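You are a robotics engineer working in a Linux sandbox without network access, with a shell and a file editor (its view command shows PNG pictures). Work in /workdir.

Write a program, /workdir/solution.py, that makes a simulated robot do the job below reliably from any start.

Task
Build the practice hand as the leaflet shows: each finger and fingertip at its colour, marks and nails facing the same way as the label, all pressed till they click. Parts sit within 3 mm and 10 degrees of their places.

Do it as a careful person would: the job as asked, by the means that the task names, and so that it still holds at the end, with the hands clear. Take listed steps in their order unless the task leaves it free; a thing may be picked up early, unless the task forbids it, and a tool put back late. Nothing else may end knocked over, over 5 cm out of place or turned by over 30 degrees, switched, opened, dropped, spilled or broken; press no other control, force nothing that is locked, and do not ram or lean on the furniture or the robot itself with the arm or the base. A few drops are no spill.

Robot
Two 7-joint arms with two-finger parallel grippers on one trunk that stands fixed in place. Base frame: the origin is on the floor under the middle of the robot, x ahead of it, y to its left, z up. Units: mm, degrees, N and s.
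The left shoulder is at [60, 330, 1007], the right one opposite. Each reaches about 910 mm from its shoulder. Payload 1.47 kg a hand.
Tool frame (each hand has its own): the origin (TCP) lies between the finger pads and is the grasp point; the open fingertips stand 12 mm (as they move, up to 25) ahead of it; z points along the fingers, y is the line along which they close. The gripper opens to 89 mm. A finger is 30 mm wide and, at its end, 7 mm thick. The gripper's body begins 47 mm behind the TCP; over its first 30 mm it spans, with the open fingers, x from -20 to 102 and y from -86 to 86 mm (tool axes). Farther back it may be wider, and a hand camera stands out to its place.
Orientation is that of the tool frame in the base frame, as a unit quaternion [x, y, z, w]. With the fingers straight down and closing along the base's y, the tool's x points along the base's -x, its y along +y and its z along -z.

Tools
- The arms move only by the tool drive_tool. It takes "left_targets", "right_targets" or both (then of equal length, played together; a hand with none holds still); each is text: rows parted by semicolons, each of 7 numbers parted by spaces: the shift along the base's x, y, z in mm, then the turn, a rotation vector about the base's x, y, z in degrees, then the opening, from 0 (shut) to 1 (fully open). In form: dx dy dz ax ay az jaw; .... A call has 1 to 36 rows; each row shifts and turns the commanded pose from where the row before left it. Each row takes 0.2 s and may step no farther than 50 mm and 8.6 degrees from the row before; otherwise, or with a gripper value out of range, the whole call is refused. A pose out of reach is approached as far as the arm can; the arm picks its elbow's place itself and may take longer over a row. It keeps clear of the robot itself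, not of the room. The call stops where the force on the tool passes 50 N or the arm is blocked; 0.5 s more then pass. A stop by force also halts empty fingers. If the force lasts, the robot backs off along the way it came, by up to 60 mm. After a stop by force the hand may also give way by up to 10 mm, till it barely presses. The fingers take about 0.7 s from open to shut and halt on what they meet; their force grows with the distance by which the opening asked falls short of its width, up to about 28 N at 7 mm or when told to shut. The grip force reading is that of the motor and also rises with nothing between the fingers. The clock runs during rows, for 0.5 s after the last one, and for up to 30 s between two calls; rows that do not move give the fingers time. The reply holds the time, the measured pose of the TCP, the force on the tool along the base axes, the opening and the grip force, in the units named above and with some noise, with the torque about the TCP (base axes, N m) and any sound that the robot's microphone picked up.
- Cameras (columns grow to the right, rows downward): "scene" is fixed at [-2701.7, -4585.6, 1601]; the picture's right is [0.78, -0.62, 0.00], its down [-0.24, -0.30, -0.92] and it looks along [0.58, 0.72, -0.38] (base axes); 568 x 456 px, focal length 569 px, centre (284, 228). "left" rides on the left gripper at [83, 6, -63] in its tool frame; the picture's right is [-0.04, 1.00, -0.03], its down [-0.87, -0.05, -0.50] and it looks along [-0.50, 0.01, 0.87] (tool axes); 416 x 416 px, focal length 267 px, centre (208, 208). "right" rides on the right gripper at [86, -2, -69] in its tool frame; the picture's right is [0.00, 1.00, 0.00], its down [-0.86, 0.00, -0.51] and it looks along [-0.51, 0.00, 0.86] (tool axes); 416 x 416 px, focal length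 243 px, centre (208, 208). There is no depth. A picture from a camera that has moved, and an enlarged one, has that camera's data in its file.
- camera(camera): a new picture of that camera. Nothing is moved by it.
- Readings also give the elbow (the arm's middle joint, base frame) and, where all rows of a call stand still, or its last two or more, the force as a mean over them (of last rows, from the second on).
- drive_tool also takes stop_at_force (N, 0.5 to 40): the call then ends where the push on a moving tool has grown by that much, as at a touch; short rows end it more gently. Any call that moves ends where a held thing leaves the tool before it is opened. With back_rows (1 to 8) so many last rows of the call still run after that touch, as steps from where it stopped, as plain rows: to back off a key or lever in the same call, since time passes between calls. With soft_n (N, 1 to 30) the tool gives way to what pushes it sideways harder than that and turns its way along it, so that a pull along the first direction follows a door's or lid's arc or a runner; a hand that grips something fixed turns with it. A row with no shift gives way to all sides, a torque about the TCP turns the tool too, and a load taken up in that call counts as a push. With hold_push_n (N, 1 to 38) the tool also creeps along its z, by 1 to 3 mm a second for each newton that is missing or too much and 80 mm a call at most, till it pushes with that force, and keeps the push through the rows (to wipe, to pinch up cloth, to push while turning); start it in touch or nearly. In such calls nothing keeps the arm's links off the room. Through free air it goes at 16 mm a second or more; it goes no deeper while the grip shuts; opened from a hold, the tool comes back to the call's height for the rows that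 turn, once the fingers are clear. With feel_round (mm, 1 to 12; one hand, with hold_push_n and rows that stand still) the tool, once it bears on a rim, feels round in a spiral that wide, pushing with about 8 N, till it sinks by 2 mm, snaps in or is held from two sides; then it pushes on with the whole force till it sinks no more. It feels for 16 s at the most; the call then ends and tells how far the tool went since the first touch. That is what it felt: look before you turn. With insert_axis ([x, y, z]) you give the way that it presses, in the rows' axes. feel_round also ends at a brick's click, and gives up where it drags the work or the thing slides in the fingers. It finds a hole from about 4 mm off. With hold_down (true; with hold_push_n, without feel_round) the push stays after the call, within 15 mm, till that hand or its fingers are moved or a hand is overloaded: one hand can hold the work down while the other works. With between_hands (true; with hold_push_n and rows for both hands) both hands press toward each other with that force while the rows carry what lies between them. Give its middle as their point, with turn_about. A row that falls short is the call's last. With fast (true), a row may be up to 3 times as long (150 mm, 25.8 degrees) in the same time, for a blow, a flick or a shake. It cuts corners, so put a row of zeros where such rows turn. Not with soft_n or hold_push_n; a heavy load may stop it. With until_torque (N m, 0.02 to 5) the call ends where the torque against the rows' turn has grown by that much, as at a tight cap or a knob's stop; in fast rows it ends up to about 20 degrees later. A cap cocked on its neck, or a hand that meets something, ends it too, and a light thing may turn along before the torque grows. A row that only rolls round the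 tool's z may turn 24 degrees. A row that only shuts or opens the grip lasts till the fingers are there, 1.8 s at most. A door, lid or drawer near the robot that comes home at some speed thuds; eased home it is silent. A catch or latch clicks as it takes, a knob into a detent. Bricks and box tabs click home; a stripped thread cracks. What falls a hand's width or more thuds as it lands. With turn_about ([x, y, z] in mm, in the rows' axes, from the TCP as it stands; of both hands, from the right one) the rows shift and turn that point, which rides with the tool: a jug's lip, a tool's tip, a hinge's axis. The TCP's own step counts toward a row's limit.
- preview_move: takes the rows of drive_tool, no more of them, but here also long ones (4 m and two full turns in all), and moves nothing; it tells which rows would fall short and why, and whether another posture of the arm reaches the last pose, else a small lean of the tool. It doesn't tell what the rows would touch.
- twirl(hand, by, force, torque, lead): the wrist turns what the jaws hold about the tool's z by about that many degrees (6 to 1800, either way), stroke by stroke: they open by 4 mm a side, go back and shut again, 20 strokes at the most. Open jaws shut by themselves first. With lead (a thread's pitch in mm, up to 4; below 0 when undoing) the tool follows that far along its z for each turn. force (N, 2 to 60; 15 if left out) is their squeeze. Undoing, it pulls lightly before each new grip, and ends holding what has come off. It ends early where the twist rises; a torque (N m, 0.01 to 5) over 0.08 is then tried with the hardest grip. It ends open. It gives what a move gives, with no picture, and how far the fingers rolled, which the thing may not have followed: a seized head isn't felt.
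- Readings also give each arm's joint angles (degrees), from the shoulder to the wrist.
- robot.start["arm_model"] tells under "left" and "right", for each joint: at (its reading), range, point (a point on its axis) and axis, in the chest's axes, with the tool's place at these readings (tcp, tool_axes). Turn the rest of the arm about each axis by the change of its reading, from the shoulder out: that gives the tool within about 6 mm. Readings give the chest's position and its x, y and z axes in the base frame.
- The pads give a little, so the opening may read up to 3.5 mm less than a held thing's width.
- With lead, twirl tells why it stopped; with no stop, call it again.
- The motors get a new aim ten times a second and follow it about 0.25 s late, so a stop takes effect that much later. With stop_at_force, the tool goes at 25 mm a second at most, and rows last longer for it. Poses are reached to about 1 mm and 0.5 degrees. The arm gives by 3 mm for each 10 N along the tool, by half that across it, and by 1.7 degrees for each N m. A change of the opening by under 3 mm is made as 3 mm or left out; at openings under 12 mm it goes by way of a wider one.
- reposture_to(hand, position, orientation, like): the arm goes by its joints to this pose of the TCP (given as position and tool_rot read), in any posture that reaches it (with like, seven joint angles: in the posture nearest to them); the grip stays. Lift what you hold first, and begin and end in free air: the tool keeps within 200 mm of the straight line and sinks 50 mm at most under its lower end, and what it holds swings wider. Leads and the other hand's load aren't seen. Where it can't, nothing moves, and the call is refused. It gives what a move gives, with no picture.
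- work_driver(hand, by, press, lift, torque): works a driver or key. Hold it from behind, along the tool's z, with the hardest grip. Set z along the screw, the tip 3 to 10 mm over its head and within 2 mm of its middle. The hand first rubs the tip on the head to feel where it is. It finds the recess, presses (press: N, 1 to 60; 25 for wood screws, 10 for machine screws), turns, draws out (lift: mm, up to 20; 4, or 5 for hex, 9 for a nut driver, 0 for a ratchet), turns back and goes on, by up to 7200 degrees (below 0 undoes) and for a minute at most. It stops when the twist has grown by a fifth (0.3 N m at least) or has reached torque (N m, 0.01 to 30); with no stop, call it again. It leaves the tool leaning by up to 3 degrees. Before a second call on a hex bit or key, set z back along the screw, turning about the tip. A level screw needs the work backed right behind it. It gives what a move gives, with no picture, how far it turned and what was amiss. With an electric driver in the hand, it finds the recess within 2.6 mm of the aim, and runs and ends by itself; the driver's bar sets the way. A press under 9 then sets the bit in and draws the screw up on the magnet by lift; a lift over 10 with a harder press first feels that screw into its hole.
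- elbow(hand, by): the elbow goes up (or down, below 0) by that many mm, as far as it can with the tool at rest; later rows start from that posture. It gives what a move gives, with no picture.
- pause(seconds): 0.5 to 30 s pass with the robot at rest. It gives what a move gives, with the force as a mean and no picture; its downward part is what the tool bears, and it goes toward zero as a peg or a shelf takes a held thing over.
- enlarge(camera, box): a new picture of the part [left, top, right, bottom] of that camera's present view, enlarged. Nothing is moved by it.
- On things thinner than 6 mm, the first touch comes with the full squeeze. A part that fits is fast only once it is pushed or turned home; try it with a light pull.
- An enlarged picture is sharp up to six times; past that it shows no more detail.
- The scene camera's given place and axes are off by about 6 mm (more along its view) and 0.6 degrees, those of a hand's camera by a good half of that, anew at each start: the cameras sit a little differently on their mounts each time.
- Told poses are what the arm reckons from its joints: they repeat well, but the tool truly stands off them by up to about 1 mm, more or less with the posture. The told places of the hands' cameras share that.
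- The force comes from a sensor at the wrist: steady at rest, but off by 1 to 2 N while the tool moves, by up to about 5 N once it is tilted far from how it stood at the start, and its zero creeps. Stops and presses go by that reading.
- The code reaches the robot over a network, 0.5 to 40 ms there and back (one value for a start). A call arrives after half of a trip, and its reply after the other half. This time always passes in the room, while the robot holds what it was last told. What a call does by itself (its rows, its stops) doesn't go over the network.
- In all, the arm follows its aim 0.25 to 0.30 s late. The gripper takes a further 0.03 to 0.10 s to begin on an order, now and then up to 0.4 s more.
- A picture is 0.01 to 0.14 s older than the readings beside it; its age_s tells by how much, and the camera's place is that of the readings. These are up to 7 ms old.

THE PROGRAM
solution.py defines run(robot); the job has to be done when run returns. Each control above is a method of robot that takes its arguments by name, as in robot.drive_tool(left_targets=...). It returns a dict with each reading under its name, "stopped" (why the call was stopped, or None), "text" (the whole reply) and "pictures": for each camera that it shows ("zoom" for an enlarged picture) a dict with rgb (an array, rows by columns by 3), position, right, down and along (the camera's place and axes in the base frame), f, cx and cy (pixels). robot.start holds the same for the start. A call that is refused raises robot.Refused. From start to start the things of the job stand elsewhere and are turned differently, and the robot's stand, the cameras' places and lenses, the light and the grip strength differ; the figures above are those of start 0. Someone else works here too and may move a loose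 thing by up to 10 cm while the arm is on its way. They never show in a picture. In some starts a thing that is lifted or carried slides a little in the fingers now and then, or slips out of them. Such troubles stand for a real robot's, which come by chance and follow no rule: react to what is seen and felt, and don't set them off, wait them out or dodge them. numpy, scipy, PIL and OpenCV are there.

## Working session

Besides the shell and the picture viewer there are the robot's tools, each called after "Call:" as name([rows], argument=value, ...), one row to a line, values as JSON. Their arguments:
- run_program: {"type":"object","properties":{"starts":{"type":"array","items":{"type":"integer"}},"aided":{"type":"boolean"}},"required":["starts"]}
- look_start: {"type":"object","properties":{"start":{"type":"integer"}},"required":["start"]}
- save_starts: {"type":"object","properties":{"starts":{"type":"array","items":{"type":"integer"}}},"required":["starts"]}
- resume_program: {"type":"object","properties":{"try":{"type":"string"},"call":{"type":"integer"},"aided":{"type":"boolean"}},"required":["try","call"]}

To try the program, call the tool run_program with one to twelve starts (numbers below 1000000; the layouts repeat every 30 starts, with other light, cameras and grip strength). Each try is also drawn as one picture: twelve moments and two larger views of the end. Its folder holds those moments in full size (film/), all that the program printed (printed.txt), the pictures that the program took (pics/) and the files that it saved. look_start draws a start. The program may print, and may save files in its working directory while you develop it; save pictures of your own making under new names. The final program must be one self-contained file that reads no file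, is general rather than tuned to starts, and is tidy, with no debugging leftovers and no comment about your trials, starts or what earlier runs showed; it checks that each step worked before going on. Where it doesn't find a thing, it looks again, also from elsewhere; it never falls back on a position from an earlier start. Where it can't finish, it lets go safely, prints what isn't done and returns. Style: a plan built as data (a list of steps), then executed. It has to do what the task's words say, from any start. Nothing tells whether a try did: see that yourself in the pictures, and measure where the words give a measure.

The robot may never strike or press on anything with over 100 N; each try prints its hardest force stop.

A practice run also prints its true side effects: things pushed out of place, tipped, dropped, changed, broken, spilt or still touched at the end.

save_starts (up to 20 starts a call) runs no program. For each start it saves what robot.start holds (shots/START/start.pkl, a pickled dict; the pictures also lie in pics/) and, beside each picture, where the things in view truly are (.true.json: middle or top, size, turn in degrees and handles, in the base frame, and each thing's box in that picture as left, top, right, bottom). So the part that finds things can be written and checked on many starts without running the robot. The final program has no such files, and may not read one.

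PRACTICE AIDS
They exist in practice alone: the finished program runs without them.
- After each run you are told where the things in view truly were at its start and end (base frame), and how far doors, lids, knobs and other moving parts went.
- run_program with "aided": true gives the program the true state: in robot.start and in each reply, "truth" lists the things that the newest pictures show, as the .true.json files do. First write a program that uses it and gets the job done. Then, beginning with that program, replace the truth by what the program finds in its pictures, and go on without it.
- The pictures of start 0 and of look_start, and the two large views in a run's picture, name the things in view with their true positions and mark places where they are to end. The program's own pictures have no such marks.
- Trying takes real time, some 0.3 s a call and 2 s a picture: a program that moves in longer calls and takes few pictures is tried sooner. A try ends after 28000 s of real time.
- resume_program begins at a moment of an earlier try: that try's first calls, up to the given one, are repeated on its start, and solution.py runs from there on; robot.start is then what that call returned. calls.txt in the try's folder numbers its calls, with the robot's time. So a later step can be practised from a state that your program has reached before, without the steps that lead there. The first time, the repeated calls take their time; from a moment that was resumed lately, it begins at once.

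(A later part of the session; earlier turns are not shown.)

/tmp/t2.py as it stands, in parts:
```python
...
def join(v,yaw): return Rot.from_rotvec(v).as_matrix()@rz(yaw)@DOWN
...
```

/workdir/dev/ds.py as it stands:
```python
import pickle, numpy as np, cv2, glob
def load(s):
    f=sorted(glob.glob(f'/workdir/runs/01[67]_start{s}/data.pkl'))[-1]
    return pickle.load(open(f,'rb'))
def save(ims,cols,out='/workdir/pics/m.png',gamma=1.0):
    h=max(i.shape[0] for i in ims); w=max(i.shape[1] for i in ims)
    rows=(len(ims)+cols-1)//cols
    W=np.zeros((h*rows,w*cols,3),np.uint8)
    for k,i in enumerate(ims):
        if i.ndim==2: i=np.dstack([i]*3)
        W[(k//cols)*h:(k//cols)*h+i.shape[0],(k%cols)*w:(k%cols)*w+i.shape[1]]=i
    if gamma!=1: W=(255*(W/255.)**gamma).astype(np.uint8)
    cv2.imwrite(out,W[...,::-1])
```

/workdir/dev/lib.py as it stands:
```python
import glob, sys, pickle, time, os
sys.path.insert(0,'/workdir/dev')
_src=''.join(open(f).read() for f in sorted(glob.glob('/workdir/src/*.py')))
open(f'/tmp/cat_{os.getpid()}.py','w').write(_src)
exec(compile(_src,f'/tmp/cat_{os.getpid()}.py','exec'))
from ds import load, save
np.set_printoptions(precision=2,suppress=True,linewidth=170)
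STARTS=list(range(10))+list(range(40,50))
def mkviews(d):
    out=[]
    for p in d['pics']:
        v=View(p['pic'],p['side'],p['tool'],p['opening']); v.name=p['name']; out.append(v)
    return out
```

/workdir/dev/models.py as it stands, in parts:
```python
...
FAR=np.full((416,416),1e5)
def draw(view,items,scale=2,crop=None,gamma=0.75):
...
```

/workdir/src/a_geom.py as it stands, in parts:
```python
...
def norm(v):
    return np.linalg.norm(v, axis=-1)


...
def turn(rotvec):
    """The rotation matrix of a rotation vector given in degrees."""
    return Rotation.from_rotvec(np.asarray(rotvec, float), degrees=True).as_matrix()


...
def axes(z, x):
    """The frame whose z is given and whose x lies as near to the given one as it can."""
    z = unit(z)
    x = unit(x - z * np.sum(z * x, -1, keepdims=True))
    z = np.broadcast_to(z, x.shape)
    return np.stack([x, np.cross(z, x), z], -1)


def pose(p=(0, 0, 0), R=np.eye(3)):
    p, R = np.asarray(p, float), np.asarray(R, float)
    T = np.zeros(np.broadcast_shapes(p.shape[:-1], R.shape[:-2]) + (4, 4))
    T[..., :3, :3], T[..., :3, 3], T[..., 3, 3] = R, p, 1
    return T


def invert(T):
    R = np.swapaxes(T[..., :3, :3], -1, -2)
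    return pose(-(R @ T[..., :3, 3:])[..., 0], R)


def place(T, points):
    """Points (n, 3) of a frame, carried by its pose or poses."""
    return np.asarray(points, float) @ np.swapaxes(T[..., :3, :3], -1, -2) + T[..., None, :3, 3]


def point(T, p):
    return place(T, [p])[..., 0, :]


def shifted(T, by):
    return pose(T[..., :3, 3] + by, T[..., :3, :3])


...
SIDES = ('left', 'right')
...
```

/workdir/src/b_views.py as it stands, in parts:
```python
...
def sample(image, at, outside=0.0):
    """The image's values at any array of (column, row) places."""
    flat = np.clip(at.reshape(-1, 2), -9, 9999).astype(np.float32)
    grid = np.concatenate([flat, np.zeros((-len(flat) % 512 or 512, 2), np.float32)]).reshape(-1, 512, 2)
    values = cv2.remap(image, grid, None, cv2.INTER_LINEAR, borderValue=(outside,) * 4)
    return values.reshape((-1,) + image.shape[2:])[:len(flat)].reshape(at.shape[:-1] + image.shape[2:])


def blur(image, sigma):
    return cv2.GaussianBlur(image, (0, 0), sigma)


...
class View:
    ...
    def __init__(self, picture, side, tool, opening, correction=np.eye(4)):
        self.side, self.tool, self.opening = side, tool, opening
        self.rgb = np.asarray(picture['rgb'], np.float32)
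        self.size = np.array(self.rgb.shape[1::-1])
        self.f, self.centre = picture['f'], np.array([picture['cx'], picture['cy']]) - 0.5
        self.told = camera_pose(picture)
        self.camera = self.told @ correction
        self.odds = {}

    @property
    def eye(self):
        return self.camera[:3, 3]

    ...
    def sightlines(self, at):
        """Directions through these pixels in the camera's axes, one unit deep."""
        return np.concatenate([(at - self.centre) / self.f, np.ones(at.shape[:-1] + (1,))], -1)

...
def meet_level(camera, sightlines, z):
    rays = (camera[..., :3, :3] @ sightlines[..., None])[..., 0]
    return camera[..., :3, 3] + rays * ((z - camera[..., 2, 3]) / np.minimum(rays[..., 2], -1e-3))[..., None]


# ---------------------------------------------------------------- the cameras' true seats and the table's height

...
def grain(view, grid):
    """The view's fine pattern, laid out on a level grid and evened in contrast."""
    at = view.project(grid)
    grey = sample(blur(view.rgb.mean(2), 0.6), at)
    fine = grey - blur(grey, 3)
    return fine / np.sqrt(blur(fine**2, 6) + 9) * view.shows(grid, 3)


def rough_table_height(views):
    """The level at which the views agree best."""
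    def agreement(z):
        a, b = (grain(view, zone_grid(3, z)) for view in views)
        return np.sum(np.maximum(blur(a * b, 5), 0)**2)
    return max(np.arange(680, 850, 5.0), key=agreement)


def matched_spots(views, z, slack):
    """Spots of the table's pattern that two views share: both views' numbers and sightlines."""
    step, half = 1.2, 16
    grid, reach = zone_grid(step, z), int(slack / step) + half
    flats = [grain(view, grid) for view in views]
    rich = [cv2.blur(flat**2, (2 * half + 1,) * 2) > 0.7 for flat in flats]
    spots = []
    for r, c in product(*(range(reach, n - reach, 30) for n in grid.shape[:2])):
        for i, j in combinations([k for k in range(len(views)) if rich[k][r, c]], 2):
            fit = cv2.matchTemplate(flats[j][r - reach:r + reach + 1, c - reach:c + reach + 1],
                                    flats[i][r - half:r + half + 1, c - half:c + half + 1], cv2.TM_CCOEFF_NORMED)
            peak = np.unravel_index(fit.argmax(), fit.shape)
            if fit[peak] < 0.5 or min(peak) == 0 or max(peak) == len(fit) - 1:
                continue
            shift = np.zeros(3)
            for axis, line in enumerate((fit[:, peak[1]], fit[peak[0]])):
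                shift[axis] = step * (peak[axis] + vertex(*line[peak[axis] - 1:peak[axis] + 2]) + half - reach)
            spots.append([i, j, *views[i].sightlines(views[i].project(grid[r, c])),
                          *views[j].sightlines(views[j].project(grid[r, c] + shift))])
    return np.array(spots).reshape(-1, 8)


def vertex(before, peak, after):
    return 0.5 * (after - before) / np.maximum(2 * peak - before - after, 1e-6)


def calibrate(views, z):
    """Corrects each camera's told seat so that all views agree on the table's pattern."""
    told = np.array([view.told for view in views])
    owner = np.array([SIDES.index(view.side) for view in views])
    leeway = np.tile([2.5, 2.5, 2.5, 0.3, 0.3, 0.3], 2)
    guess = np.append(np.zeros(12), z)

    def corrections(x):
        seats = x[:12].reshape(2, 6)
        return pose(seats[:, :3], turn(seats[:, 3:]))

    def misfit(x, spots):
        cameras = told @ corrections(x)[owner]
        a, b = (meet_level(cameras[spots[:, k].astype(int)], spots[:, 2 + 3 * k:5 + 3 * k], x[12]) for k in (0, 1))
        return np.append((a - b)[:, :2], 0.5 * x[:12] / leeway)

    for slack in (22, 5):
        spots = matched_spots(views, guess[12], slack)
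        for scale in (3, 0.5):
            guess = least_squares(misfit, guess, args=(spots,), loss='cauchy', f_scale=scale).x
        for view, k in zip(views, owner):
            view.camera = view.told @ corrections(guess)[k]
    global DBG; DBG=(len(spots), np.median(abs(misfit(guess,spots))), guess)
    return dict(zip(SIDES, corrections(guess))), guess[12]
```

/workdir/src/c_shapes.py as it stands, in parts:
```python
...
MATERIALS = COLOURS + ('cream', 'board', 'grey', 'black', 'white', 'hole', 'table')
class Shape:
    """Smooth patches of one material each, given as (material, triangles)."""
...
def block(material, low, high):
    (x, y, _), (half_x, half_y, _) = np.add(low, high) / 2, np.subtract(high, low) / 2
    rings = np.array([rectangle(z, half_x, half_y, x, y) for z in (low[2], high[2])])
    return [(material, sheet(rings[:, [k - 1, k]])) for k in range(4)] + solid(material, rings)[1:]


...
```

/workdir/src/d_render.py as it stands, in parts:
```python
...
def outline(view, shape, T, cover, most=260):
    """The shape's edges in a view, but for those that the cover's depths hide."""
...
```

View /workdir/pics/m.png

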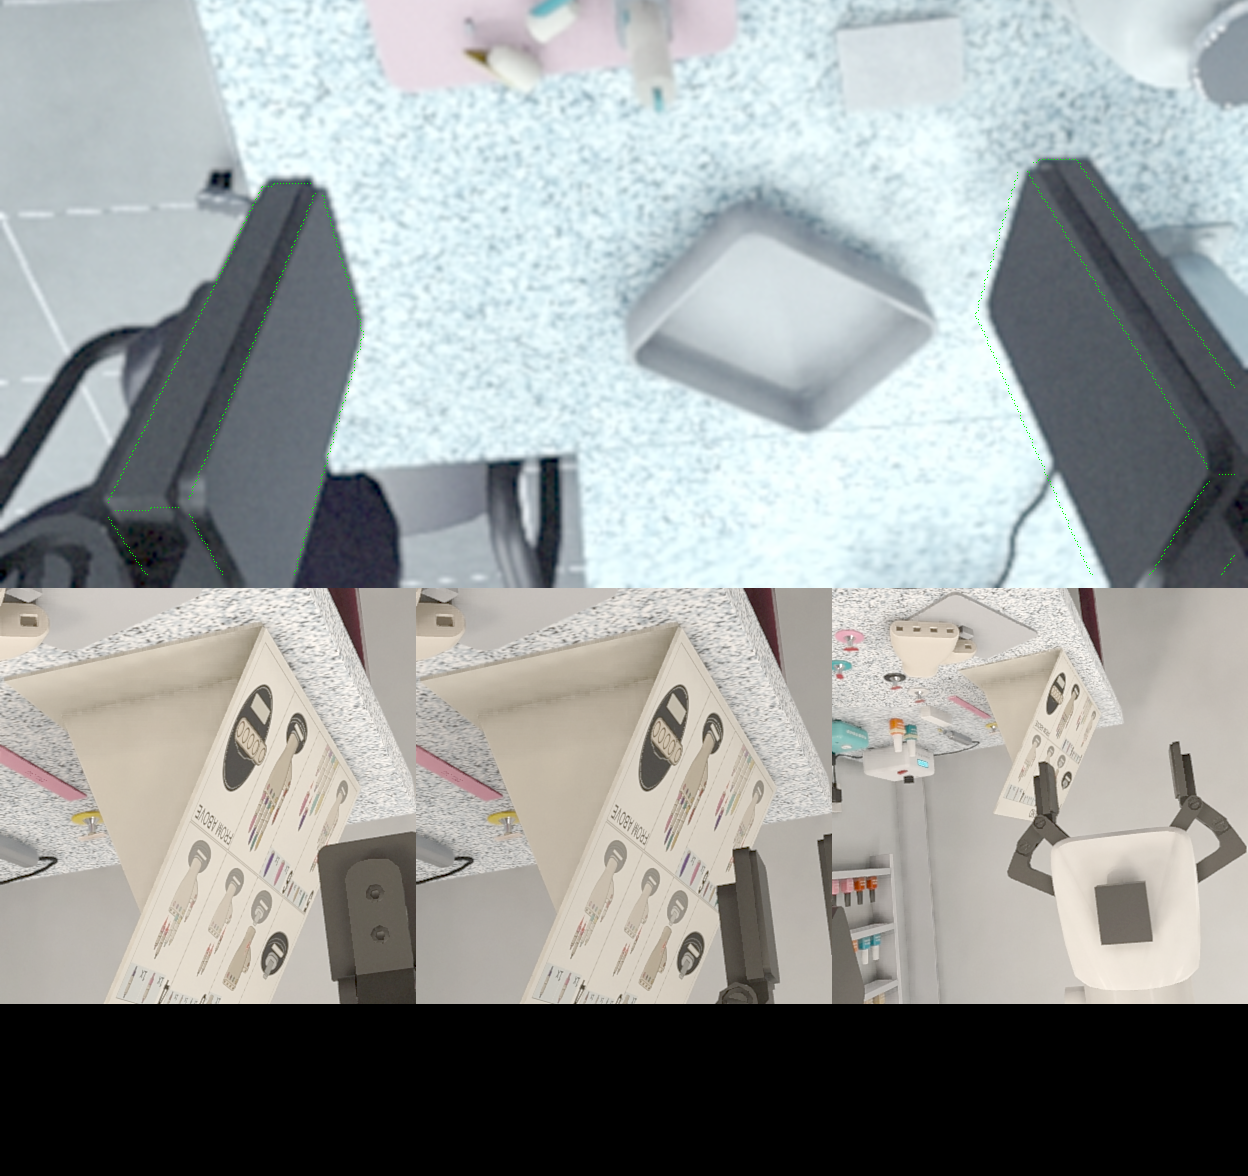

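```bash
cd /workdir && cat > src/e_fit.py <<'EOF'


# ---------------------------------------------------------------- telling materials by their colour

# Each look: material, its mean (redness, blueness, log brightness) against the table top,
# the spreads of these three, and how redness and blueness go together.
LOOKS = [
    ('red', (1.3, 0.1, -0.6), (0.4, 0.15, 0.5), 0.3),
    ('yellow', (0.3, -0.8, -0.3), (0.2, 0.25, 0.5), -0.3),
    ('teal', (-0.7, 0.0, -0.5), (0.25, 0.1, 0.5), 0.0),
    ('purple', (0.5, 1.1, -0.6), (0.25, 0.35, 0.5), 0.7),
    ('pink', (0.65, 0.3, -0.1), (0.2, 0.13, 0.45), 0.6),
    ('cream', (0.14, -0.12, 0.1), (0.07, 0.04, 0.4), -0.2),
    ('board', (0.27, 0.03, 0.15), (0.07, 0.04, 0.3), 0.3),
    ('grey', (0.05, 0.0, -0.2), (0.05, 0.04, 0.35), 0.0),
    ('black', (0.02, 0.0, -1.5), (0.06, 0.06, 0.5), 0.0),
    ('white', (0.04, -0.04, 0.35), (0.04, 0.03, 0.15), 0.0),
    ('hole', (0.1, -0.1, -1.0), (0.08, 0.06, 0.5), 0.0),
    ('table', (0.0, 0.0, 0.0), (0.04, 0.04, 0.35), -0.5),
]


def tones(rgb):
    level = rgb.mean(-1)
    return np.stack([(rgb[..., 0] - rgb[..., 1]) / (level + 0.15), (rgb[..., 2] - rgb[..., 1]) / (level + 0.15),
                     np.log(level + 0.05)], -1)


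def speckled(view, table):
    """From 0 to 1: how surely a pixel lies in no smooth patch."""
    side = int(np.clip(7 * view.f / (view.eye[2] - table), 5, 40)) | 1
    window = np.ones((side, side), np.uint8)
    level = np.log(blur(view.rgb.mean(2, dtype=np.float32), 0.8) + 25)
    return np.clip((cv2.erode(cv2.morphologyEx(level, cv2.MORPH_GRADIENT, window), window) - 0.07) / 0.12, 0, 1)


def table_colour(views, table):
    pixels = []
    for view in views:
        sure = cv2.erode(speckled(view, table), np.ones((15, 15))) > 0.9
        pixels.append(blur(view.rgb, 3)[sure & (view.rgb.mean(2) > 60)])
    return np.median(np.concatenate(pixels), 0).astype(np.float32)


def classify(view, white, table):
    """Gives the view each pixel's share of each material, from 0 to 255."""
    tone = tones(blur(view.rgb / white, 0.9))
    share = np.full(tone.shape[:2] + (len(MATERIALS),), 1e-9, np.float32)
    for material, mean, spread, link in LOOKS:
        a, b, level = np.moveaxis((tone - np.float32(mean)) / np.float32(spread), -1, 0)
        distance = (a**2 + b**2 - 2 * link * a * b) / (1 - link**2) + level**2
        share[..., MATERIALS.index(material)] += (1 + distance / 10)**-6.5 / (np.prod(spread) * np.sqrt(1 - link**2))
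    rough = speckled(view, table)
    share[..., MATERIALS.index('table')] *= 0.02 + 3 * rough
    view.share = (255 * share / share.sum(-1, keepdims=True)).astype(np.uint8)


def share_at(view, at, material):
    column, row = np.moveaxis(np.clip(np.rint(at), 0, view.size - 1).astype(int), -1, 0)
    return view.share[row, column, material] / 255


# ---------------------------------------------------------------- fitting a shape to its edges

def find_edges(view, edge, reach):
    """For each outline point: how far along its normal the picture has that edge, and how surely."""
    steps = np.arange(-reach - 4, reach + 5)
    line = edge.at[:, None] + steps[:, None] * edge.normal[:, None]
    across = edge.normal[:, None, ::-1] * [1, -1]
    rgb = sum(sample(view.rgb, line + k * across).astype(np.float32) for k in (-2, -1, 0, 1, 2)) / 5
    strength = norm(ndimage.gaussian_filter1d(rgb, 0.8, axis=1, order=1))
    inner = share_at(view, line, edge.inner[:, None])
    outer = np.where(edge.outer[:, None] < 0, 1 - inner, share_at(view, line, edge.outer[:, None]))
    count = 2 * reach + 1
    inside, outside = (sum(share[:, k:k + count] for k in ks) / 3 for share, ks in ((inner, (0, 1, 2)), (outer, (6, 7, 8))))
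    before, here, after = (strength[:, k:k + count] for k in (3, 4, 5))
    sure = (0.1 + inside) * (0.2 + outside) * here / (here + 5) * (here >= np.maximum(before, after))
    best = np.arange(len(sure)), (sure * (1 - 0.3 * (steps[4:-4] / reach)**2)).argmax(1)
    return best[1] - reach + vertex(before[best], here[best], after[best]).clip(-0.5, 0.5), sure[best]


def fit(shape, T, views, covers, leeway=(8, 8, 8, 20, 20, 20), frame=np.eye(3), reaches=(4, 2.5, 1.5, 0.8, 0.5)):
    """The pose near T whose edges lie on those in the views.

    The leeway tells how far T may be off, along and about the frame's axes."""
    total = np.zeros(6)
    prior = np.append(1 / np.array(leeway, float)**2, np.full(2 * len(views), 1 / 0.3**2))
    for reach in reaches:
        centre = point(T, shape.middle)
        rows, misses, weights, grains = [np.zeros((0, len(prior)))], [[]], [[]], [[]]
        for k, (view, cover) in enumerate(zip(views, covers)):
            edge = outline(view, shape, T, cover)
            if len(edge.at) < 8:
                continue
            points = place(T, edge.points)
            grain = np.maximum((points - view.eye) @ view.camera[:3, 2], 20) / view.f
            miss, sure = find_edges(view, edge, int(np.clip(reach / grain.mean(), 2, 30)))
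            slope = -np.sum(edge.normal * view.sightlines(edge.at)[:, :2], 1)
            push = np.column_stack([edge.normal, slope]) @ view.camera[:3, :3].T
            row = np.zeros((len(miss), len(prior)))
            row[:, :3], row[:, 3:6] = push @ frame, np.radians(np.cross(points - centre, push) @ frame)
            row[:, 6 + 2 * k:8 + 2 * k] = edge.normal
            rows.append(row), misses.append(miss * grain), grains.append(grain)
            weights.append(sure * 0.3 / (0.15**2 + (0.6 * grain)**2))
        rows, misses, weights, grains = (np.concatenate(values) for values in (rows, misses, weights, grains))
        step = np.zeros(len(prior))
        for tightness in (1, 2, 3, 3, 3):
            weighted = rows.T * (weights / (1 + ((misses - rows @ step) / np.maximum(reach / tightness, grains))**2)**2)
            step = np.linalg.solve(weighted @ rows + np.diag(prior),
                                   weighted @ misses - prior * np.append(total, np.zeros(len(prior) - 6)))
        total += step[:6]
        R = turn(frame @ step[3:6]) @ T[:3, :3]
        T = pose(centre + frame @ step[:3] - R @ shape.middle, R)
    return T
EOF
python - <<'EOF'
s=open('/workdir/src/b_views.py').read()
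s=s.replace("self.rgb = np.asarray(picture['rgb'], np.float32)","self.rgb = np.ascontiguousarray(picture['rgb'], np.uint8)").replace("        self.odds = {}\n","        self.share = None\n").replace("blur(view.rgb.mean(2), 0.6)","blur(view.rgb.mean(2, dtype=np.float32), 0.6)")
open('/workdir/src/b_views.py','w').write(s)
EOF
cat > dev/t_v.py <<'EOF'
exec(open('/workdir/dev/lib.py').read()); exec(open('/workdir/dev/models.py').read())
PAL=np.array([[255,0,0],[255,255,0],[0,200,200],[130,0,255],[255,0,200],[255,220,160],[120,70,90],[110,130,150],[0,0,0],[255,255,255],[90,50,0],[0,70,0]],float)
ims=[]
for s in map(int,sys.argv[1:]):
    d=load(s); V=mkviews(d); z=d['truth']['practice hand stand']['foot_top_z'][0]
    Z=[v for v in V if v.name!='start' and (v.name!='wide' or s>=10)]
    W={sd:table_colour([v for v in Z if v.side==sd and not v.name.startswith('close')],z) for sd in SIDES}
    pick=[[v for v in Z if v.name.startswith(n)][k] for n,k in (('board',2),('close',0),('stand',0),('wide' if s>=10 else 'palm',-2))]
    t=time.time()
    for v in pick: classify(v,W[v.side],z)
    print(W,(time.time()-t)/4)
    ims+=[v.rgb for v in pick]+[(v.share/255@PAL).astype(np.uint8) for v in pick]
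save([cv2.resize(i,(312,312),interpolation=cv2.INTER_AREA) for i in ims],4)
EOF
python dev/t_v.py 41 46
```

```text
{'left': array([110., 123., 132.], dtype=float32), 'right': array([120., 137., 152.], dtype=float32)} 0.04396367073059082
{'left': array([124., 100.,  91.], dtype=float32), 'right': array([129., 129., 132.], dtype=float32)} 0.04088932275772095
```

View /workdir/pics/m.png

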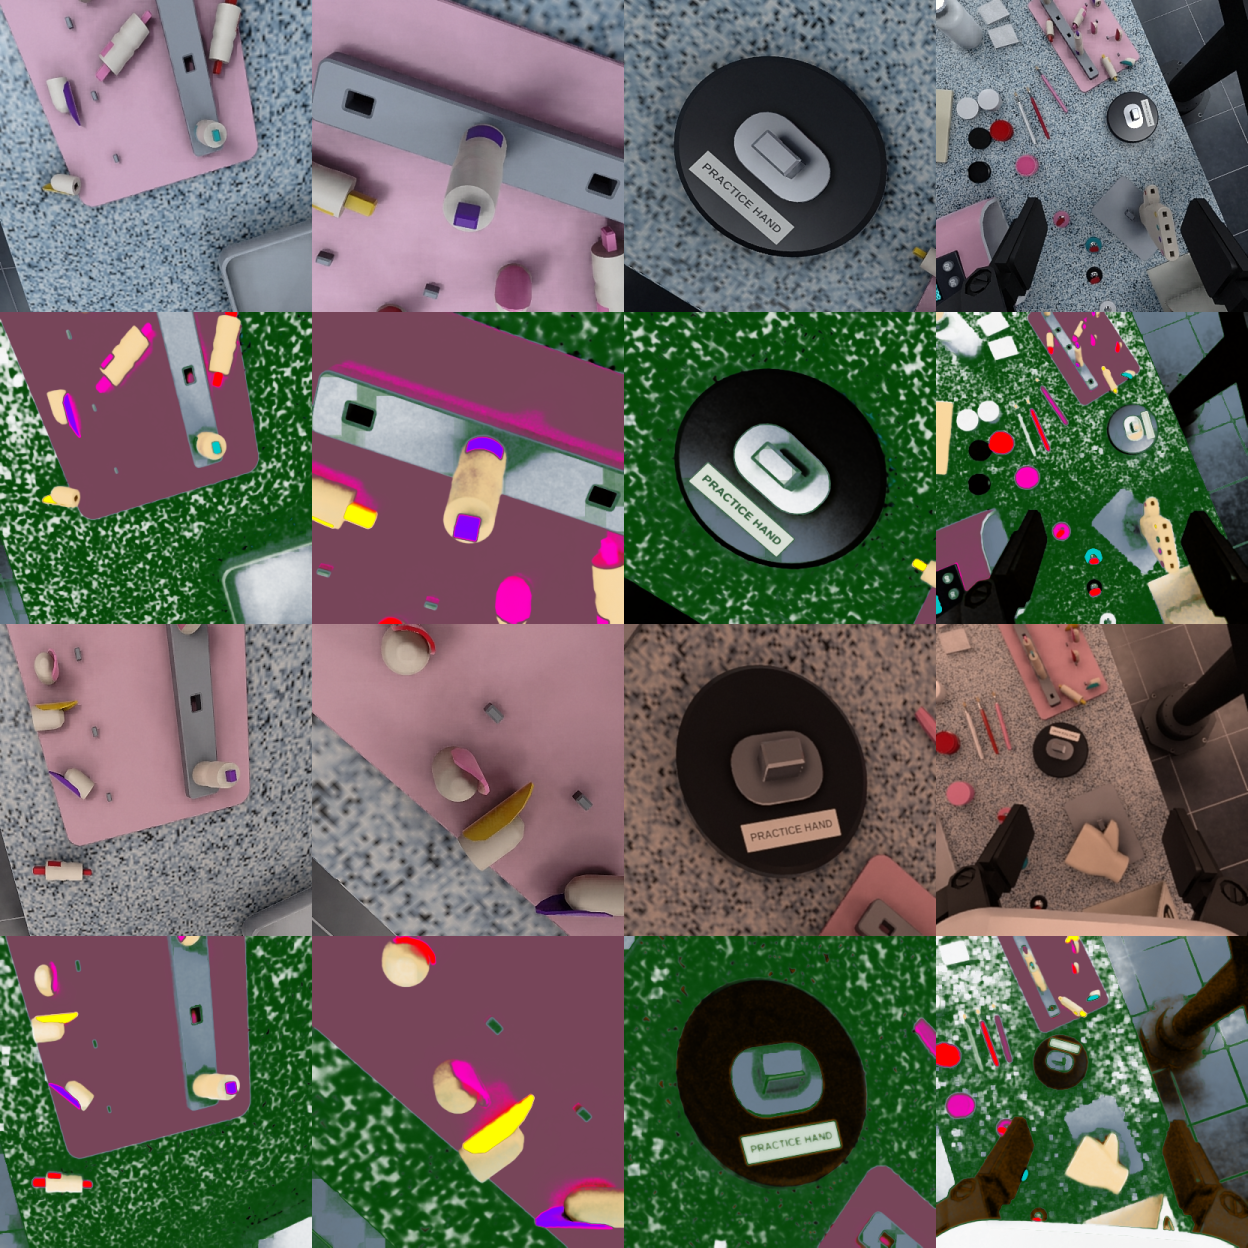

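```bash
cd /workdir && python - <<'EOF'
s=open('src/e_fit.py').read()
a=s.index("    ('grey', (0.05"); b=s.index("]\n\n\ndef tones")
s=s[:a]+"""    ('board', (0.42, 0.08, -0.35), (0.09, 0.05, 0.3), 0.4),
    ('table', (0.01, 0.0, 0.0), (0.045, 0.04, 0.35), -0.4),
    ('table', (0.02, 0.0, -1.1), (0.06, 0.06, 0.5), -0.2),
"""+s[b:]
a=s.index("    rough = speckled(view, table)\n    share[..., MAT"); b=s.index("def share_at")
s=s[:a]+"""    share /= share.sum(-1, keepdims=True)
    neutral, level, rough = share[..., MATERIALS.index('table')].copy(), tone[..., 2], speckled(view, table)
    rule = {'table': neutral * rough, 'grey': neutral * (1 - rough) * ramp(level, -1.0, -0.6),
            'black': ramp(level, -0.45, -0.85), 'white': (1 - share[..., :5].sum(-1)) * ramp(level, -0.3, 0.05),
            'hole': ramp(cv2.morphologyEx(level, cv2.MORPH_BLACKHAT, window(view, table, 22)), 0.15, 0.45)}
    for material, value in rule.items():
        share[..., MATERIALS.index(material)] = value
    view.share = (255 * share).astype(np.uint8)


"""+s[b:]
a=s.index("def speckled"); b=s.index("def table_colour")
s=s[:a]+'''def ramp(value, low, high):
    return np.clip((value - low) / (high - low), 0, 1)


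def window(view, table, width):
    """A square of pixels about that wide on the table."""
    side = int(np.clip(width * view.f / (view.eye[2] - table), 5, 150)) | 1
    return np.ones((side, side), np.uint8)


def speckled(view, table):
    """From 0 to 1: how surely a pixel lies in no smooth patch."""
    level, square = np.log(blur(view.rgb.mean(2, dtype=np.float32), 0.8) + 25), window(view, table, 9)
    return ramp(cv2.erode(cv2.morphologyEx(level, cv2.MORPH_GRADIENT, square), square), 0.07, 0.17)


'''+s[b:]
open('src/e_fit.py','w').write(s)

s=open('src/b_views.py').read()
i=s.index("# ---------------------------------------------------------------- the cameras' true seats")
cal=s[i:]; open('src/b_views.py','w').write(s[:i].rstrip()+'\n')
i=cal.index("def calibrate")
cal=cal[:i]+'''def finger_tips(view):
    """The point between the finger tips in the camera's axes: as told, and as the view shows it."""
    shape, between = fingers(view.opening), (0, 0, finger_reach(view.opening))
    seen = fit(shape, view.tool, [view], [np.full(view.size[::-1], np.inf)], (5, 5, 5, 0.4, 0.4, 0.4),
               reaches=(8, 5, 3, 2, 1, 1))
    return point(invert(view.told) @ view.tool, between), point(invert(view.camera) @ seen, between)


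def calibrate(views, z):
    """Corrects each camera's told seat, so that all views agree on the table's pattern and on the fingers.

    Gives the corrections and the table's height."""
    told = np.array([view.told for view in views])
    owner = np.array([SIDES.index(view.side) for view in views])
    tips = np.array([np.median([finger_tips(view) for view in views if view.side == side], 0) for side in SIDES])
    leeway = np.tile([3, 3, 3, 0.3, 0.3, 0.3], 2)
    guess = np.append(np.zeros(12), z)

    def corrections(x):
        seats = x[:12].reshape(2, 6)
        return pose(seats[:, :3], turn(seats[:, 3:]))

    def misfit(x, spots, scale):
        cameras = told @ corrections(x)[owner]
        a, b = (meet_level(cameras[spots[:, k].astype(int)], spots[:, 2 + 3 * k:5 + 3 * k], x[12]) for k in (0, 1))
        gaps = (a - b)[:, :2] / np.hypot(1, norm(a - b) / scale)[:, None]
        off_tips = place(corrections(x), tips[:, 1:])[:, 0] - tips[:, 0]
        return np.concatenate([gaps.ravel() * 12 / np.sqrt(len(spots)), off_tips.ravel() / 0.3, x[:12] / leeway])

    for slack in (22, 5):
        spots = matched_spots(views, guess[12], slack)
        for scale in (4, 1):
            guess = least_squares(misfit, guess, args=(spots, scale)).x
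        for view, k in zip(views, owner):
            view.camera = view.told @ corrections(guess)[k]
    global DBG; DBG=(len(spots), np.median(abs(misfit(guess,spots,99)))*np.sqrt(len(spots))/12, guess, misfit(guess,spots,1)[-18:-12]*.3, tips[:,0]-tips[:,1])
    return dict(zip(SIDES, corrections(guess))), guess[12]
'''
open('src/f_calib.py','w').write('\n\n'+cal)
open('src/c_shapes.py','a').write('''

def finger_reach(opening):
    """How far the gripper's finger tips stand ahead of the tool's origin."""
    return np.sqrt(57**2 - (opening / 2 - 8.2)**2) - 32


def fingers(opening):
    """The gripper's two pads with their mounts."""
    tip, gap, patches = finger_reach(opening), opening / 2, []
    for side in (1, -1):
        for half_x, inner, outer, back, front in ((15, 0, 7, -38, 0), (9, 7, 12.5, -50, -5)):
            low, high = sorted((side * (gap + inner), side * (gap + outer)))
            patches.append(('black', np.concatenate([t for _, t in block('black', (-half_x, low, tip + back), (half_x, high, tip + front))])))
    return Shape(patches)
''')
EOF
cat >> dev/lib.py <<'EOF'
def prep(s,cal=True):
    d=load(s); V=mkviews(d); z=d['truth']['practice hand stand']['foot_top_z'][0]
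    Z=[v for v in V if v.name!='start' and (v.name!='wide' or s>=10)]
    W={sd:table_colour([v for v in Z if v.side==sd and not v.name.startswith('close')],z) for sd in SIDES}
    W0={sd:table_colour([v for v in V if v.side==sd and v.name=='wide'],z) for sd in SIDES}
    if cal:
        c,z=pickle.load(open('/workdir/dev/cal.pkl','rb'))[s]
        for v in V: v.camera=v.told@c[v.side]
    for v in V[2:]: classify(v,(W if v in Z else W0)[v.side],z)
    return d['truth'],V[2:],z
EOF
cat > dev/t_cal.py <<'EOF'
exec(open('/workdir/dev/lib.py').read())
res={};E=[];G=[];D=[]
for s in STARTS:
    tr,V,zt=prep(s,False); t=time.time()
    W=[v for v in V if v.name=='wide']
    z0=rough_table_height(W[:2]); t1=time.time()
    c,z=calibrate(W,z0); res[s]=(c,z); E.append(z-zt); G.append(DBG[2][:12]); D.append(DBG[3])
    print(s,z0-zt,'dz %.1f'%(z-zt),DBG[0],'%.2f'%DBG[1],DBG[2][:12].round(1),DBG[3].round(1),'%.1f %.1f'%(t1-t,time.time()-t1))
print(np.mean(E),np.std(E)); print(np.mean(G,0),np.std(G,0)); print(np.mean(D,0),np.std(D,0))
pickle.dump(res,open('/workdir/dev/cal.pkl','wb'))
EOF
python dev/t_cal.py
```

```text
0 -2.0 dz 2.6 669 0.80 [ 1.7  3.3  2.7  0.2  0.2  0.3  1.1  0.2 -2.2 -0.3 -0.6 -0.1] [ 0.1 -0.2  0.  -0.3  0.2  0.1] 0.5 1.1
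1 -2.0 dz 0.4 735 0.53 [ 1.2  0.8 -2.6 -0.1  0.4  0.2 -0.3  1.4  1.1  0.1 -0.3 -0.1] [ 0.3 -0.2  0.5  0.1  0.1 -0.3] 0.5 1.2
2 -4.0 dz -2.7 589 0.32 [ 0.3  2.4  6.1  0.1  0.3 -0.   2.1 -1.  -1.4  0.1 -0.5 -0.1] [ 0.   0.1 -0.   0.1 -0.1 -0.4] 0.5 1.0
3 -3.0 dz -1.3 625 0.23 [ 1.1  0.7 -4.1 -0.5  0.  -0.2 -1.9  0.1  2.   0.1 -0.2 -0.3] [-0.1  0.2 -0.3 -0.1 -0.3  0.1] 0.6 1.0
4 2.0 dz -1.8 760 0.34 [-1.7  2.3  1.7 -0.4 -0.5  0.2  3.   3.1 -1.6  0.3 -0.1  0.2] [-0.1  0.   0.3  0.1 -0.1 -0.4] 0.6 1.1
5 16.0 dz -7.0 635 0.22 [-0.2  3.1 -2.3  0.1  0.2 -0.1 -0.6  2.5  3.9  0.1  0.3 -0.2] [-0.2  0.4 -0.5 -0.  -0.1  0.2] 0.6 1.0
6 86.0 dz 0.4 514 0.78 [-1.3  0.8 -2.1 -0.2  0.1  0.1  1.1  2.5  2.3  0.   0.3  0.1] [-0.1  0.2 -0.4 -0.1 -0.3  0.3] 0.5 0.9
7 2.0 dz -1.8 817 0.25 [ 3.7 -0.7 -2.3  0.1 -0.1 -0.3  0.6 -1.2 -1.9  0.1  0.1  0.2] [-0.1  0.1 -0.2  0.1 -0.1 -0.1] 0.5 1.0
8 22.0 dz 2.2 726 1.27 [ 0.1  1.  -1.9 -0.1  0.2 -0.3 -0.6  1.8  6.8  0.1  0.3 -0.2] [-0.1  0.  -0.1 -0.1 -0.3 -0.1] 0.5 1.1
9 54.0 dz -1.5 682 0.46 [-4.3 -2.9  0.5  0.3  0.  -0.4  0.5  4.1  0.4  0.2  0.5 -0.6] [ 0.1 -0.1  0.2  0.2 -0.1 -0.2] 0.5 1.1
40 -4.0 dz -1.7 458 0.57 [-2.2 -1.8  0.3 -0.5  0.4  0.1 -2.4  1.   0.  -0.1  0.  -0.1] [ 0.2  0.1  0.1 -0.  -0.1 -0.2] 0.6 1.1
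41 -45.0 dz -1.3 1032 0.26 [-1.9 -1.4  3.1 -0.2  0.1  0.1 -1.7 -3.7  0.8  0.3  0.1  0. ] [-0.1  0.2 -0.5  0.2 -0.3 -0.2] 0.5 1.1
42 -4.0 dz -3.2 969 0.38 [-1.7 -2.1 -0.   0.3  0.2  0.3  3.   2.9 -4.7  0.  -0.  -0.3] [ 0.1  0.1 -0.3  0.1 -0.2 -0.1] 0.5 1.2
43 -10.0 dz -2.7 415 0.27 [-1.4 -0.2  2.   0.2 -0.2 -0.   4.4  0.2 -2.9  0.1  0.1  0.3] [-0.   0.1  0.1  0.3  0.1 -0.1] 0.5 1.0
44 3.0 dz -1.7 533 0.37 [-2.1  0.6  2.1 -0.5 -0.3  0.1 -0.9  1.4 -0.4  0.3  0.3  0.1] [-0.1  0.1  0.2  0.4  0.1 -0.4] 0.5 1.0
45 19.0 dz -0.4 510 1.06 [ 1.   2.6  0.1  0.5 -0.2 -0.1 -0.3 -3.9  1.6 -0.2  0.  -0.2] [ 0.  -0.3  0.1 -0.   0.  -0.1] 0.5 1.1
46 36.0 dz -3.5 667 0.21 [ 1.   1.1  2.8 -0.1  0.  -0.1  3.4 -0.4  2.7 -0.3  0.  -0.3] [-0.1  0.1  0.   0.3 -0.1 -0.4] 0.6 1.0
47 -6.0 dz -1.9 805 0.71 [ 1.9  1.8  2.7 -0.1  0.2 -0.  -0.8  0.9 -0.9 -0.1 -0.  -0.1] [-0.1 -0.1  0.2  0.2  0.2 -0.2] 0.6 1.2
48 -49.0 dz -0.4 680 0.59 [-1.6  1.2  4.1  0.2  0.2 -0.3  2.1  4.1 -0.4 -0.2  0.  -0.4] [ 0.2 -0.3  0.5  0.   0.1 -0.3] 0.6 1.1
49 1.0 dz -1.7 453 0.19 [ 1.4  2.1 -3.1 -0.1 -0.1  0.3  1.2  2.3 -3.1  0.3  0.1  0.1] [ 0.1 -0.   0.2 -0.1 -0.1 -0.1] 0.6 1.1
-1.45683721992541 2.0025711266513624
[-0.25  0.74  0.5  -0.03  0.06 -0.01  0.65  0.91  0.11  0.05  0.02 -0.1 ] [1.86 1.71 2.68 0.28 0.21 0.2  1.85 2.16 2.6  0.18 0.25 0.22]
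[ 0.    0.03  0.01  0.07 -0.06 -0.13] [0.12 0.17 0.29 0.17 0.15 0.19]
```

```bash
cd /workdir && cat > dev/t_cal2.py <<'EOF'
exec(open('/workdir/dev/lib.py').read())
for s in STARTS:
    d=load(s); V=mkviews(d); zt=d['truth']['practice hand stand']['foot_top_z'][0]
    W=[v for v in V if v.name=='wide']
    spots=matched_spots(W,zt,15)
    told=np.array([v.told for v in W]); owner=np.array([SIDES.index(v.side) for v in W])
    def mis(x,free):
        x=x*free
        seats=x[:12].reshape(2,6); C=told@pose(seats[:,:3],turn(seats[:,3:]))[owner]
        C[:,:3,3]+=x[21:].reshape(6,3)
        out=[]
        for k in (0,1):
            i=spots[:,k].astype(int); l=spots[:,2+3*k:5+3*k].copy(); o=owner[i]
            l[:,:2]+=x[17:21].reshape(2,2)[o]/100
            l[:,:2]*=(1+x[13:15][o]/100+x[15:17][o]/100*(l[:,:2]**2).sum(1))[:,None]
            out.append(meet_level(C[i],l,zt+x[12]))
        g=(out[0]-out[1])[:,:2]
        g=g/np.hypot(1,norm(g)/0.7)[:,None]
        return np.concatenate([g.ravel()*2,x[:12]/np.tile([3,3,3,.3,.3,.3],2),x[12:21]/10,x[21:]/0.5])
    line=f'{s:2d} '
    for name,fr in (('base',[]),('f',[13,14]),('fk',[13,14,15,16]),('fk+pose',[13,14,15,16]+list(range(21,39)))):
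        free=np.zeros(39); free[:13]=1; free[fr]=1
        r=least_squares(mis,np.zeros(39),args=(free,)); x=r.x*free
        line+=' | %.3f dz%5.1f'%(np.median(abs(r.fun[:2*len(spots)]))/2,x[12])+''.join(' %5.2f'%v for v in x[13:13+min(4,len(fr))])
    print(line, x[21:].std().round(2))
EOF
python dev/t_cal2.py
```

```text
 0  | 0.146 dz  0.7 | 0.147 dz  0.9  0.39  0.13 | 0.145 dz  0.9  0.37  0.08  0.05  0.11 | 0.105 dz  1.7  0.14  0.10  0.01  0.12 0.34
 1  | 0.119 dz -1.2 | 0.120 dz -1.2  0.04 -0.16 | 0.121 dz -1.2  0.09 -0.06  0.06 -0.17 | 0.096 dz -1.9 -0.05  0.24  0.06 -0.11 0.18
 2  | 0.167 dz -0.8 | 0.138 dz -0.4  0.78 -0.26 | 0.136 dz -0.4  0.78 -0.28 -0.02  0.03 | 0.077 dz -0.6  0.12  0.23  0.07 -0.08 0.15
 3  | 0.176 dz  0.8 | 0.189 dz  1.2  0.85  0.25 | 0.180 dz  1.1  0.83  0.35 -0.14 -0.22 | 0.064 dz -0.4  0.18 -0.04  0.05 -0.04 0.18
 4  | 0.162 dz -1.2 | 0.152 dz -0.9  0.53 -0.46 | 0.138 dz -0.8  0.50 -0.55  0.11  0.12 | 0.055 dz -1.3  0.16  0.12  0.08 -0.01 0.17
 5  | 0.199 dz -3.7 | 0.190 dz -2.6  1.09 -0.10 | 0.179 dz -2.2  1.32  0.15  0.28 -0.79 | 0.075 dz -2.7  0.49 -0.11  0.09  0.09 0.36
 6  | 0.179 dz  1.1 | 0.181 dz  1.7  0.85  1.12 | 0.168 dz  1.8  1.08  1.15  0.23 -0.04 | 0.096 dz  1.3  0.23  0.14  0.18 -0.07 0.31
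 7  | 0.145 dz  1.8 | 0.139 dz  1.8 -0.19  0.36 | 0.136 dz  1.8 -0.17  0.33 -0.04  0.05 | 0.070 dz -0.2 -0.16 -0.03 -0.04  0.05 0.22
 8  | 0.159 dz  1.8 | 0.275 dz -0.7  0.45  0.12 | 0.182 dz  0.7 -0.94  0.03 -0.13  0.01 | 0.090 dz  1.3 -0.46 -0.06 -0.14  0.04 0.37
 9  | 0.311 dz -2.4 | 0.305 dz -3.1 -1.31 -0.60 | 0.303 dz -3.2 -1.38 -0.61  0.09  0.01 | 0.083 dz -0.6  0.44 -0.16  0.10 -0.07 0.4
40  | 0.103 dz -4.6 | 0.104 dz -4.4  0.32 -0.18 | 0.100 dz -4.4  0.25 -0.11  0.11 -0.08 | 0.063 dz -1.5  0.20 -0.01  0.06 -0.07 0.25
41  | 0.136 dz  0.2 | 0.131 dz  0.4  0.48 -0.39 | 0.127 dz  0.4  0.52 -0.39  0.07  0.01 | 0.054 dz  0.4  0.14 -0.08  0.02  0.02 0.17
42  | 0.181 dz -0.3 | 0.170 dz  0.1  0.34 -0.00 | 0.189 dz -0.4 -0.38 -0.03  0.29  0.02 | 0.080 dz -2.8  0.07  0.08  0.02 -0.00 0.26
43  | 0.149 dz  2.5 | 0.153 dz  2.3 -0.15  0.07 | 0.141 dz  2.6 -0.04  0.20  0.06 -0.19 | 0.068 dz -0.6 -0.06  0.10 -0.01 -0.04 0.36
44  | 0.188 dz  1.4 | 0.184 dz  1.2 -0.94  0.54 | 0.176 dz  1.0 -0.99  0.48 -0.15 -0.00 | 0.086 dz  1.1 -0.19 -0.14 -0.01  0.04 0.26
45  | 0.143 dz  2.3 | 0.212 dz  1.3 -0.76  0.62 | 0.230 dz  1.1 -0.90  0.28 -0.03  0.44 | 0.091 dz  1.5 -0.27  0.02  0.01 -0.01 0.32
46  | 0.140 dz -3.0 | 0.131 dz -3.0 -0.13 -0.48 | 0.132 dz -2.9 -0.32 -0.90 -0.08  0.12 | 0.074 dz -0.1 -0.51  0.03 -0.12  0.03 0.36
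47  | 0.250 dz -0.9 | 0.256 dz -1.0  1.90 -0.88 | 0.208 dz -1.2  0.17  0.30  0.66 -0.02 | 0.131 dz  1.4  0.97 -0.00  0.44 -0.01 0.49
48  | 0.205 dz -1.0 | 0.189 dz -0.2  1.03 -0.84 | 0.172 dz -0.3  1.11 -0.93  0.35  0.10 | 0.107 dz  1.0  1.02  0.16  0.21 -0.04 0.28
49  | 0.240 dz -2.6 | 0.232 dz -2.8  0.07 -0.30 | 0.226 dz -2.8  0.32 -0.31 -0.29 -0.09 | 0.134 dz -1.1 -0.21 -0.25  0.07  0.08 0.65
```

```bash
cd /workdir && python - <<'EOF'
s=open('src/f_calib.py').read()
a=s.index("def rough_table_height"); b=s.index("def matched_spots")
s=s[:a]+s[b:]
a=s.index("    leeway = np.tile"); b=s.index("    global DBG")
s=s[:a]+'''    # The unknowns: both seats, the table's height, and where each view was truly taken from.
    leeway = np.concatenate([np.tile([3, 3, 3, 0.3, 0.3, 0.3], 2), [30], np.full(3 * len(views), 0.4)])
    guess = np.zeros(len(leeway))

    def corrections(x):
        seats = x[:12].reshape(2, 6)
        return pose(seats[:, :3], turn(seats[:, 3:]))

    def misfit(x, spots, scale):
        cameras = shifted(told @ corrections(x)[owner], x[13:].reshape(-1, 3))
        a, b = (meet_level(cameras[spots[:, k].astype(int)], spots[:, 2 + 3 * k:5 + 3 * k], z + x[12]) for k in (0, 1))
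        gaps = (a - b)[:, :2] / np.hypot(1, norm(a - b) / scale)[:, None]
        off_tips = place(corrections(x), tips[:, 1:])[:, 0] - tips[:, 0]
        return np.concatenate([gaps.ravel() / 0.3, off_tips.ravel() / 0.4, x / leeway])

    for slack, scales in ((26, (6, 2)), (5, (1, 0.4))):
        spots = matched_spots(views, z + guess[12], slack)
        for scale in scales:
            guess = least_squares(misfit, guess, args=(spots, scale), x_scale=leeway, max_nfev=25).x
        for view, k in zip(views, owner):
            view.camera = view.told @ corrections(guess)[k]
    global DBG; DBG=(len(spots), np.median(abs(misfit(guess,spots,99)))*.3, guess, misfit(guess,spots,1)[2*len(spots):][:6]*.4, tips[:,0]-tips[:,1])
    return dict(zip(SIDES, corrections(guess))), z + guess[12]
'''
open('src/f_calib.py','w').write(s)
EOF
sed -i 's/z0=rough_table_height(W\[:2\])/z0=760/' dev/t_cal.py; export OMP_NUM_THREADS=1 OPENBLAS_NUM_THREADS=1; python dev/t_cal.py
```

```text
0 3.0 dz 2.3 682 0.10 [ 1.3  1.2  3.5 -0.   0.3  0.1 -1.2  1.2 -2.2 -0.1 -0.1 -0.2] [-0.2 -1.7  0.6 -1.5  0.8  0.2] 0.0 1.2
1 -2.0 dz -1.4 748 0.09 [ 2.3  2.  -1.3  0.   0.2  0.1 -1.2  1.6 -0.2  0.1  0.  -0.1] [ 1.1  0.7  1.9 -0.2  0.2 -1.7] 0.0 1.1
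2 -9.0 dz -2.8 587 0.07 [-0.1  2.9  6.7  0.2  0.3 -0.1  2.3 -1.4 -2.2 -0.  -0.6 -0.1] [-0.2  0.4  0.7  0.3 -0.3 -1.2] 0.0 1.0
3 -3.0 dz -1.7 626 0.06 [ 1.3  0.6 -4.3 -0.5 -0.  -0.1 -1.8 -0.   2.1  0.1 -0.2 -0.2] [-0.1  0.1 -0.5 -0.1 -0.3  0.2] 0.0 1.0
4 -8.0 dz -1.0 771 0.06 [-3.9  3.3  2.8 -0.1 -0.1  0.3  2.8  3.3 -2.8  0.2 -0.   0.2] [-1.6  0.6  1.6  0.   0.1 -1.6] 0.0 1.1
5 1.0 dz -4.8 661 0.08 [-0.3  3.2 -2.5  0.2  0.2 -0.  -0.5  2.   4.   0.   0.2 -0.1] [-0.3  0.4 -0.7  0.  -0.4  0.3] 0.0 1.1
6 1.0 dz 0.4 523 0.09 [-1.5  0.6 -3.3 -0.3  0.1  0.2  2.4  1.8  3.3 -0.1 -0.   0.2] [-0.3  0.2 -1.7  0.6 -0.8  1.2] 0.0 1.1
7 2.0 dz -2.0 820 0.07 [ 3.5 -0.4 -2.3  0.1 -0.  -0.2  0.7 -1.  -2.1  0.1  0.1  0.2] [-0.2  0.3 -0.2  0.1  0.1 -0.2] 0.0 1.1
8 7.0 dz 1.6 850 0.09 [ 0.6  1.7 -4.5 -0.1  0.1 -0.1 -0.6  0.6  9.3  0.1  0.2 -0.1] [ 0.1  0.8 -2.7 -0.3 -1.4  2.5] 0.0 1.2
9 -1.0 dz -2.1 734 0.09 [-4.6 -4.6  1.4  0.1  0.  -0.4  0.3  3.7 -0.9  0.   0.5 -0.6] [-0.3 -1.4  1.1  0.2 -0.2 -1.6] 0.0 1.2
40 -9.0 dz -1.0 603 0.07 [-0.8 -0.6  2.8 -0.3  0.2  0.  -2.6  1.7 -2.1 -0.1  0.1 -0.1] [ 1.3  1.   2.7 -0.2  0.6 -2.3] 0.0 1.1
41 10.0 dz -1.3 1029 0.05 [-2.  -1.6  3.2 -0.3  0.1  0.  -1.5 -4.1  1.   0.3  0.1 -0. ] [-0.1  0.1 -0.4  0.3 -0.6 -0.1] 0.0 1.3
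42 6.0 dz -3.3 951 0.07 [-1.6 -1.8 -0.   0.3  0.2  0.2  3.4  2.7 -4.6 -0.  -0.1 -0.4] [ 0.3  0.3 -0.3  0.5 -0.4 -0.1] 0.0 1.2
43 5.0 dz -1.9 463 0.07 [-1.8 -0.5  2.5  0.2  0.1  0.2  4.7 -0.  -3.6  0.1  0.   0.5] [-0.1 -0.2  0.5  0.2  0.  -0.9] 0.0 1.1
44 -7.0 dz -0.8 556 0.08 [-2.2  1.5  3.3 -0.3 -0.3  0.3 -1.3  1.1 -1.8  0.2  0.3  0.1] [-0.3  0.5  1.4  0.   0.1 -1.9] 0.0 1.1
45 -6.0 dz 0.5 576 0.09 [ 0.9  0.1  2.7  0.3 -0.1 -0.3 -0.5 -3.4 -1.2 -0.1  0.1 -0.2] [ 0.1 -2.2  2.5 -0.1  0.5 -2.9] 0.0 1.1
46 -9.0 dz -2.6 679 0.08 [ 1.1  1.   2.7 -0.   0.  -0.   3.7 -0.6  2.4 -0.3 -0.1 -0.2] [-0.1 -0.1  0.   0.4 -0.2 -0.7] 0.0 1.1
47 9.0 dz -1.2 849 0.14 [ 0.4  1.4  4.5 -0.1  0.5 -0.1 -0.6  1.5 -3.  -0.2 -0.1  0. ] [-0.9 -0.5  2.   0.1  0.9 -2.3] 0.0 1.4
48 -9.0 dz -0.8 699 0.12 [-1.9  0.2  5.   0.1  0.2 -0.4  1.8  4.4 -1.4 -0.2  0.2 -0.5] [ 0.  -1.1  1.3  0.   0.4 -1.3] 0.0 1.2
49 6.0 dz -4.0 667 0.14 [ 0.6  0.6 -3.4 -0.1  0.1  0.5  1.3  2.4 -3.7  0.3  0.1  0.2] [-0.5 -1.5 -0.2  0.1  0.  -0.7] 0.0 1.2
-1.393576186547142 1.6873256937323327
[-0.44  0.54  0.97 -0.03  0.11  0.02  0.58  0.87 -0.49  0.02  0.04 -0.07] [1.97 1.82 3.3  0.21 0.17 0.23 2.04 2.14 3.25 0.15 0.21 0.26]
[-0.11 -0.17  0.49  0.03 -0.05 -0.75] [0.59 0.91 1.34 0.43 0.53 1.26]
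```

```bash
cd /workdir && cat > dev/t_v.py <<'EOF'
exec(open('/workdir/dev/lib.py').read()); exec(open('/workdir/dev/models.py').read())
ims=[]
for s in (0,8,40,45):
    tr,V,zt=prep(s,False)
    W=[v for v in V if v.name=='wide']
    print(s,[np.diff(finger_tips(v),axis=0)[0].round(1).tolist() for v in W])
    for v in (W[1],W[4]):
        sh=fingers(v.opening); T=fit(sh, v.tool, [v], [FAR], (5, 5, 5, 0.4, 0.4, 0.4),reaches=(8, 5, 3, 2, 1, 1))
        ims.append(draw(v,[(sh,T)],2,gamma=0.6)[480:832])
save(ims,2)
EOF
python dev/t_v.py
```

```text
0 [[-0.9, -1.1, 2.4], [2.2, -0.2, -3.6], [-0.4, -0.1, 2.9], [-1.7, -3.0, -2.7], [-2.6, -0.8, -6.6], [-1.9, -3.8, -1.2]]
8 [[-0.1, -2.0, -7.3], [-0.1, -1.8, -7.1], [-1.8, 1.2, -4.3], [-0.8, -0.7, 1.8], [-0.6, -1.3, 2.2], [-1.1, -1.2, 2.0]]
40 [[2.5, -1.3, -0.5], [2.2, -1.3, -0.2], [0.4, 1.7, 1.8], [1.8, 0.8, -0.5], [-1.1, 2.9, 1.8], [1.7, -0.3, 0.0]]
45 [[-0.4, 2.7, -1.8], [0.1, 4.4, -1.0], [1.1, 3.7, -2.0], [1.6, 1.9, 0.1], [-0.7, -1.8, -2.4], [-0.9, -3.1, -0.2]]
```

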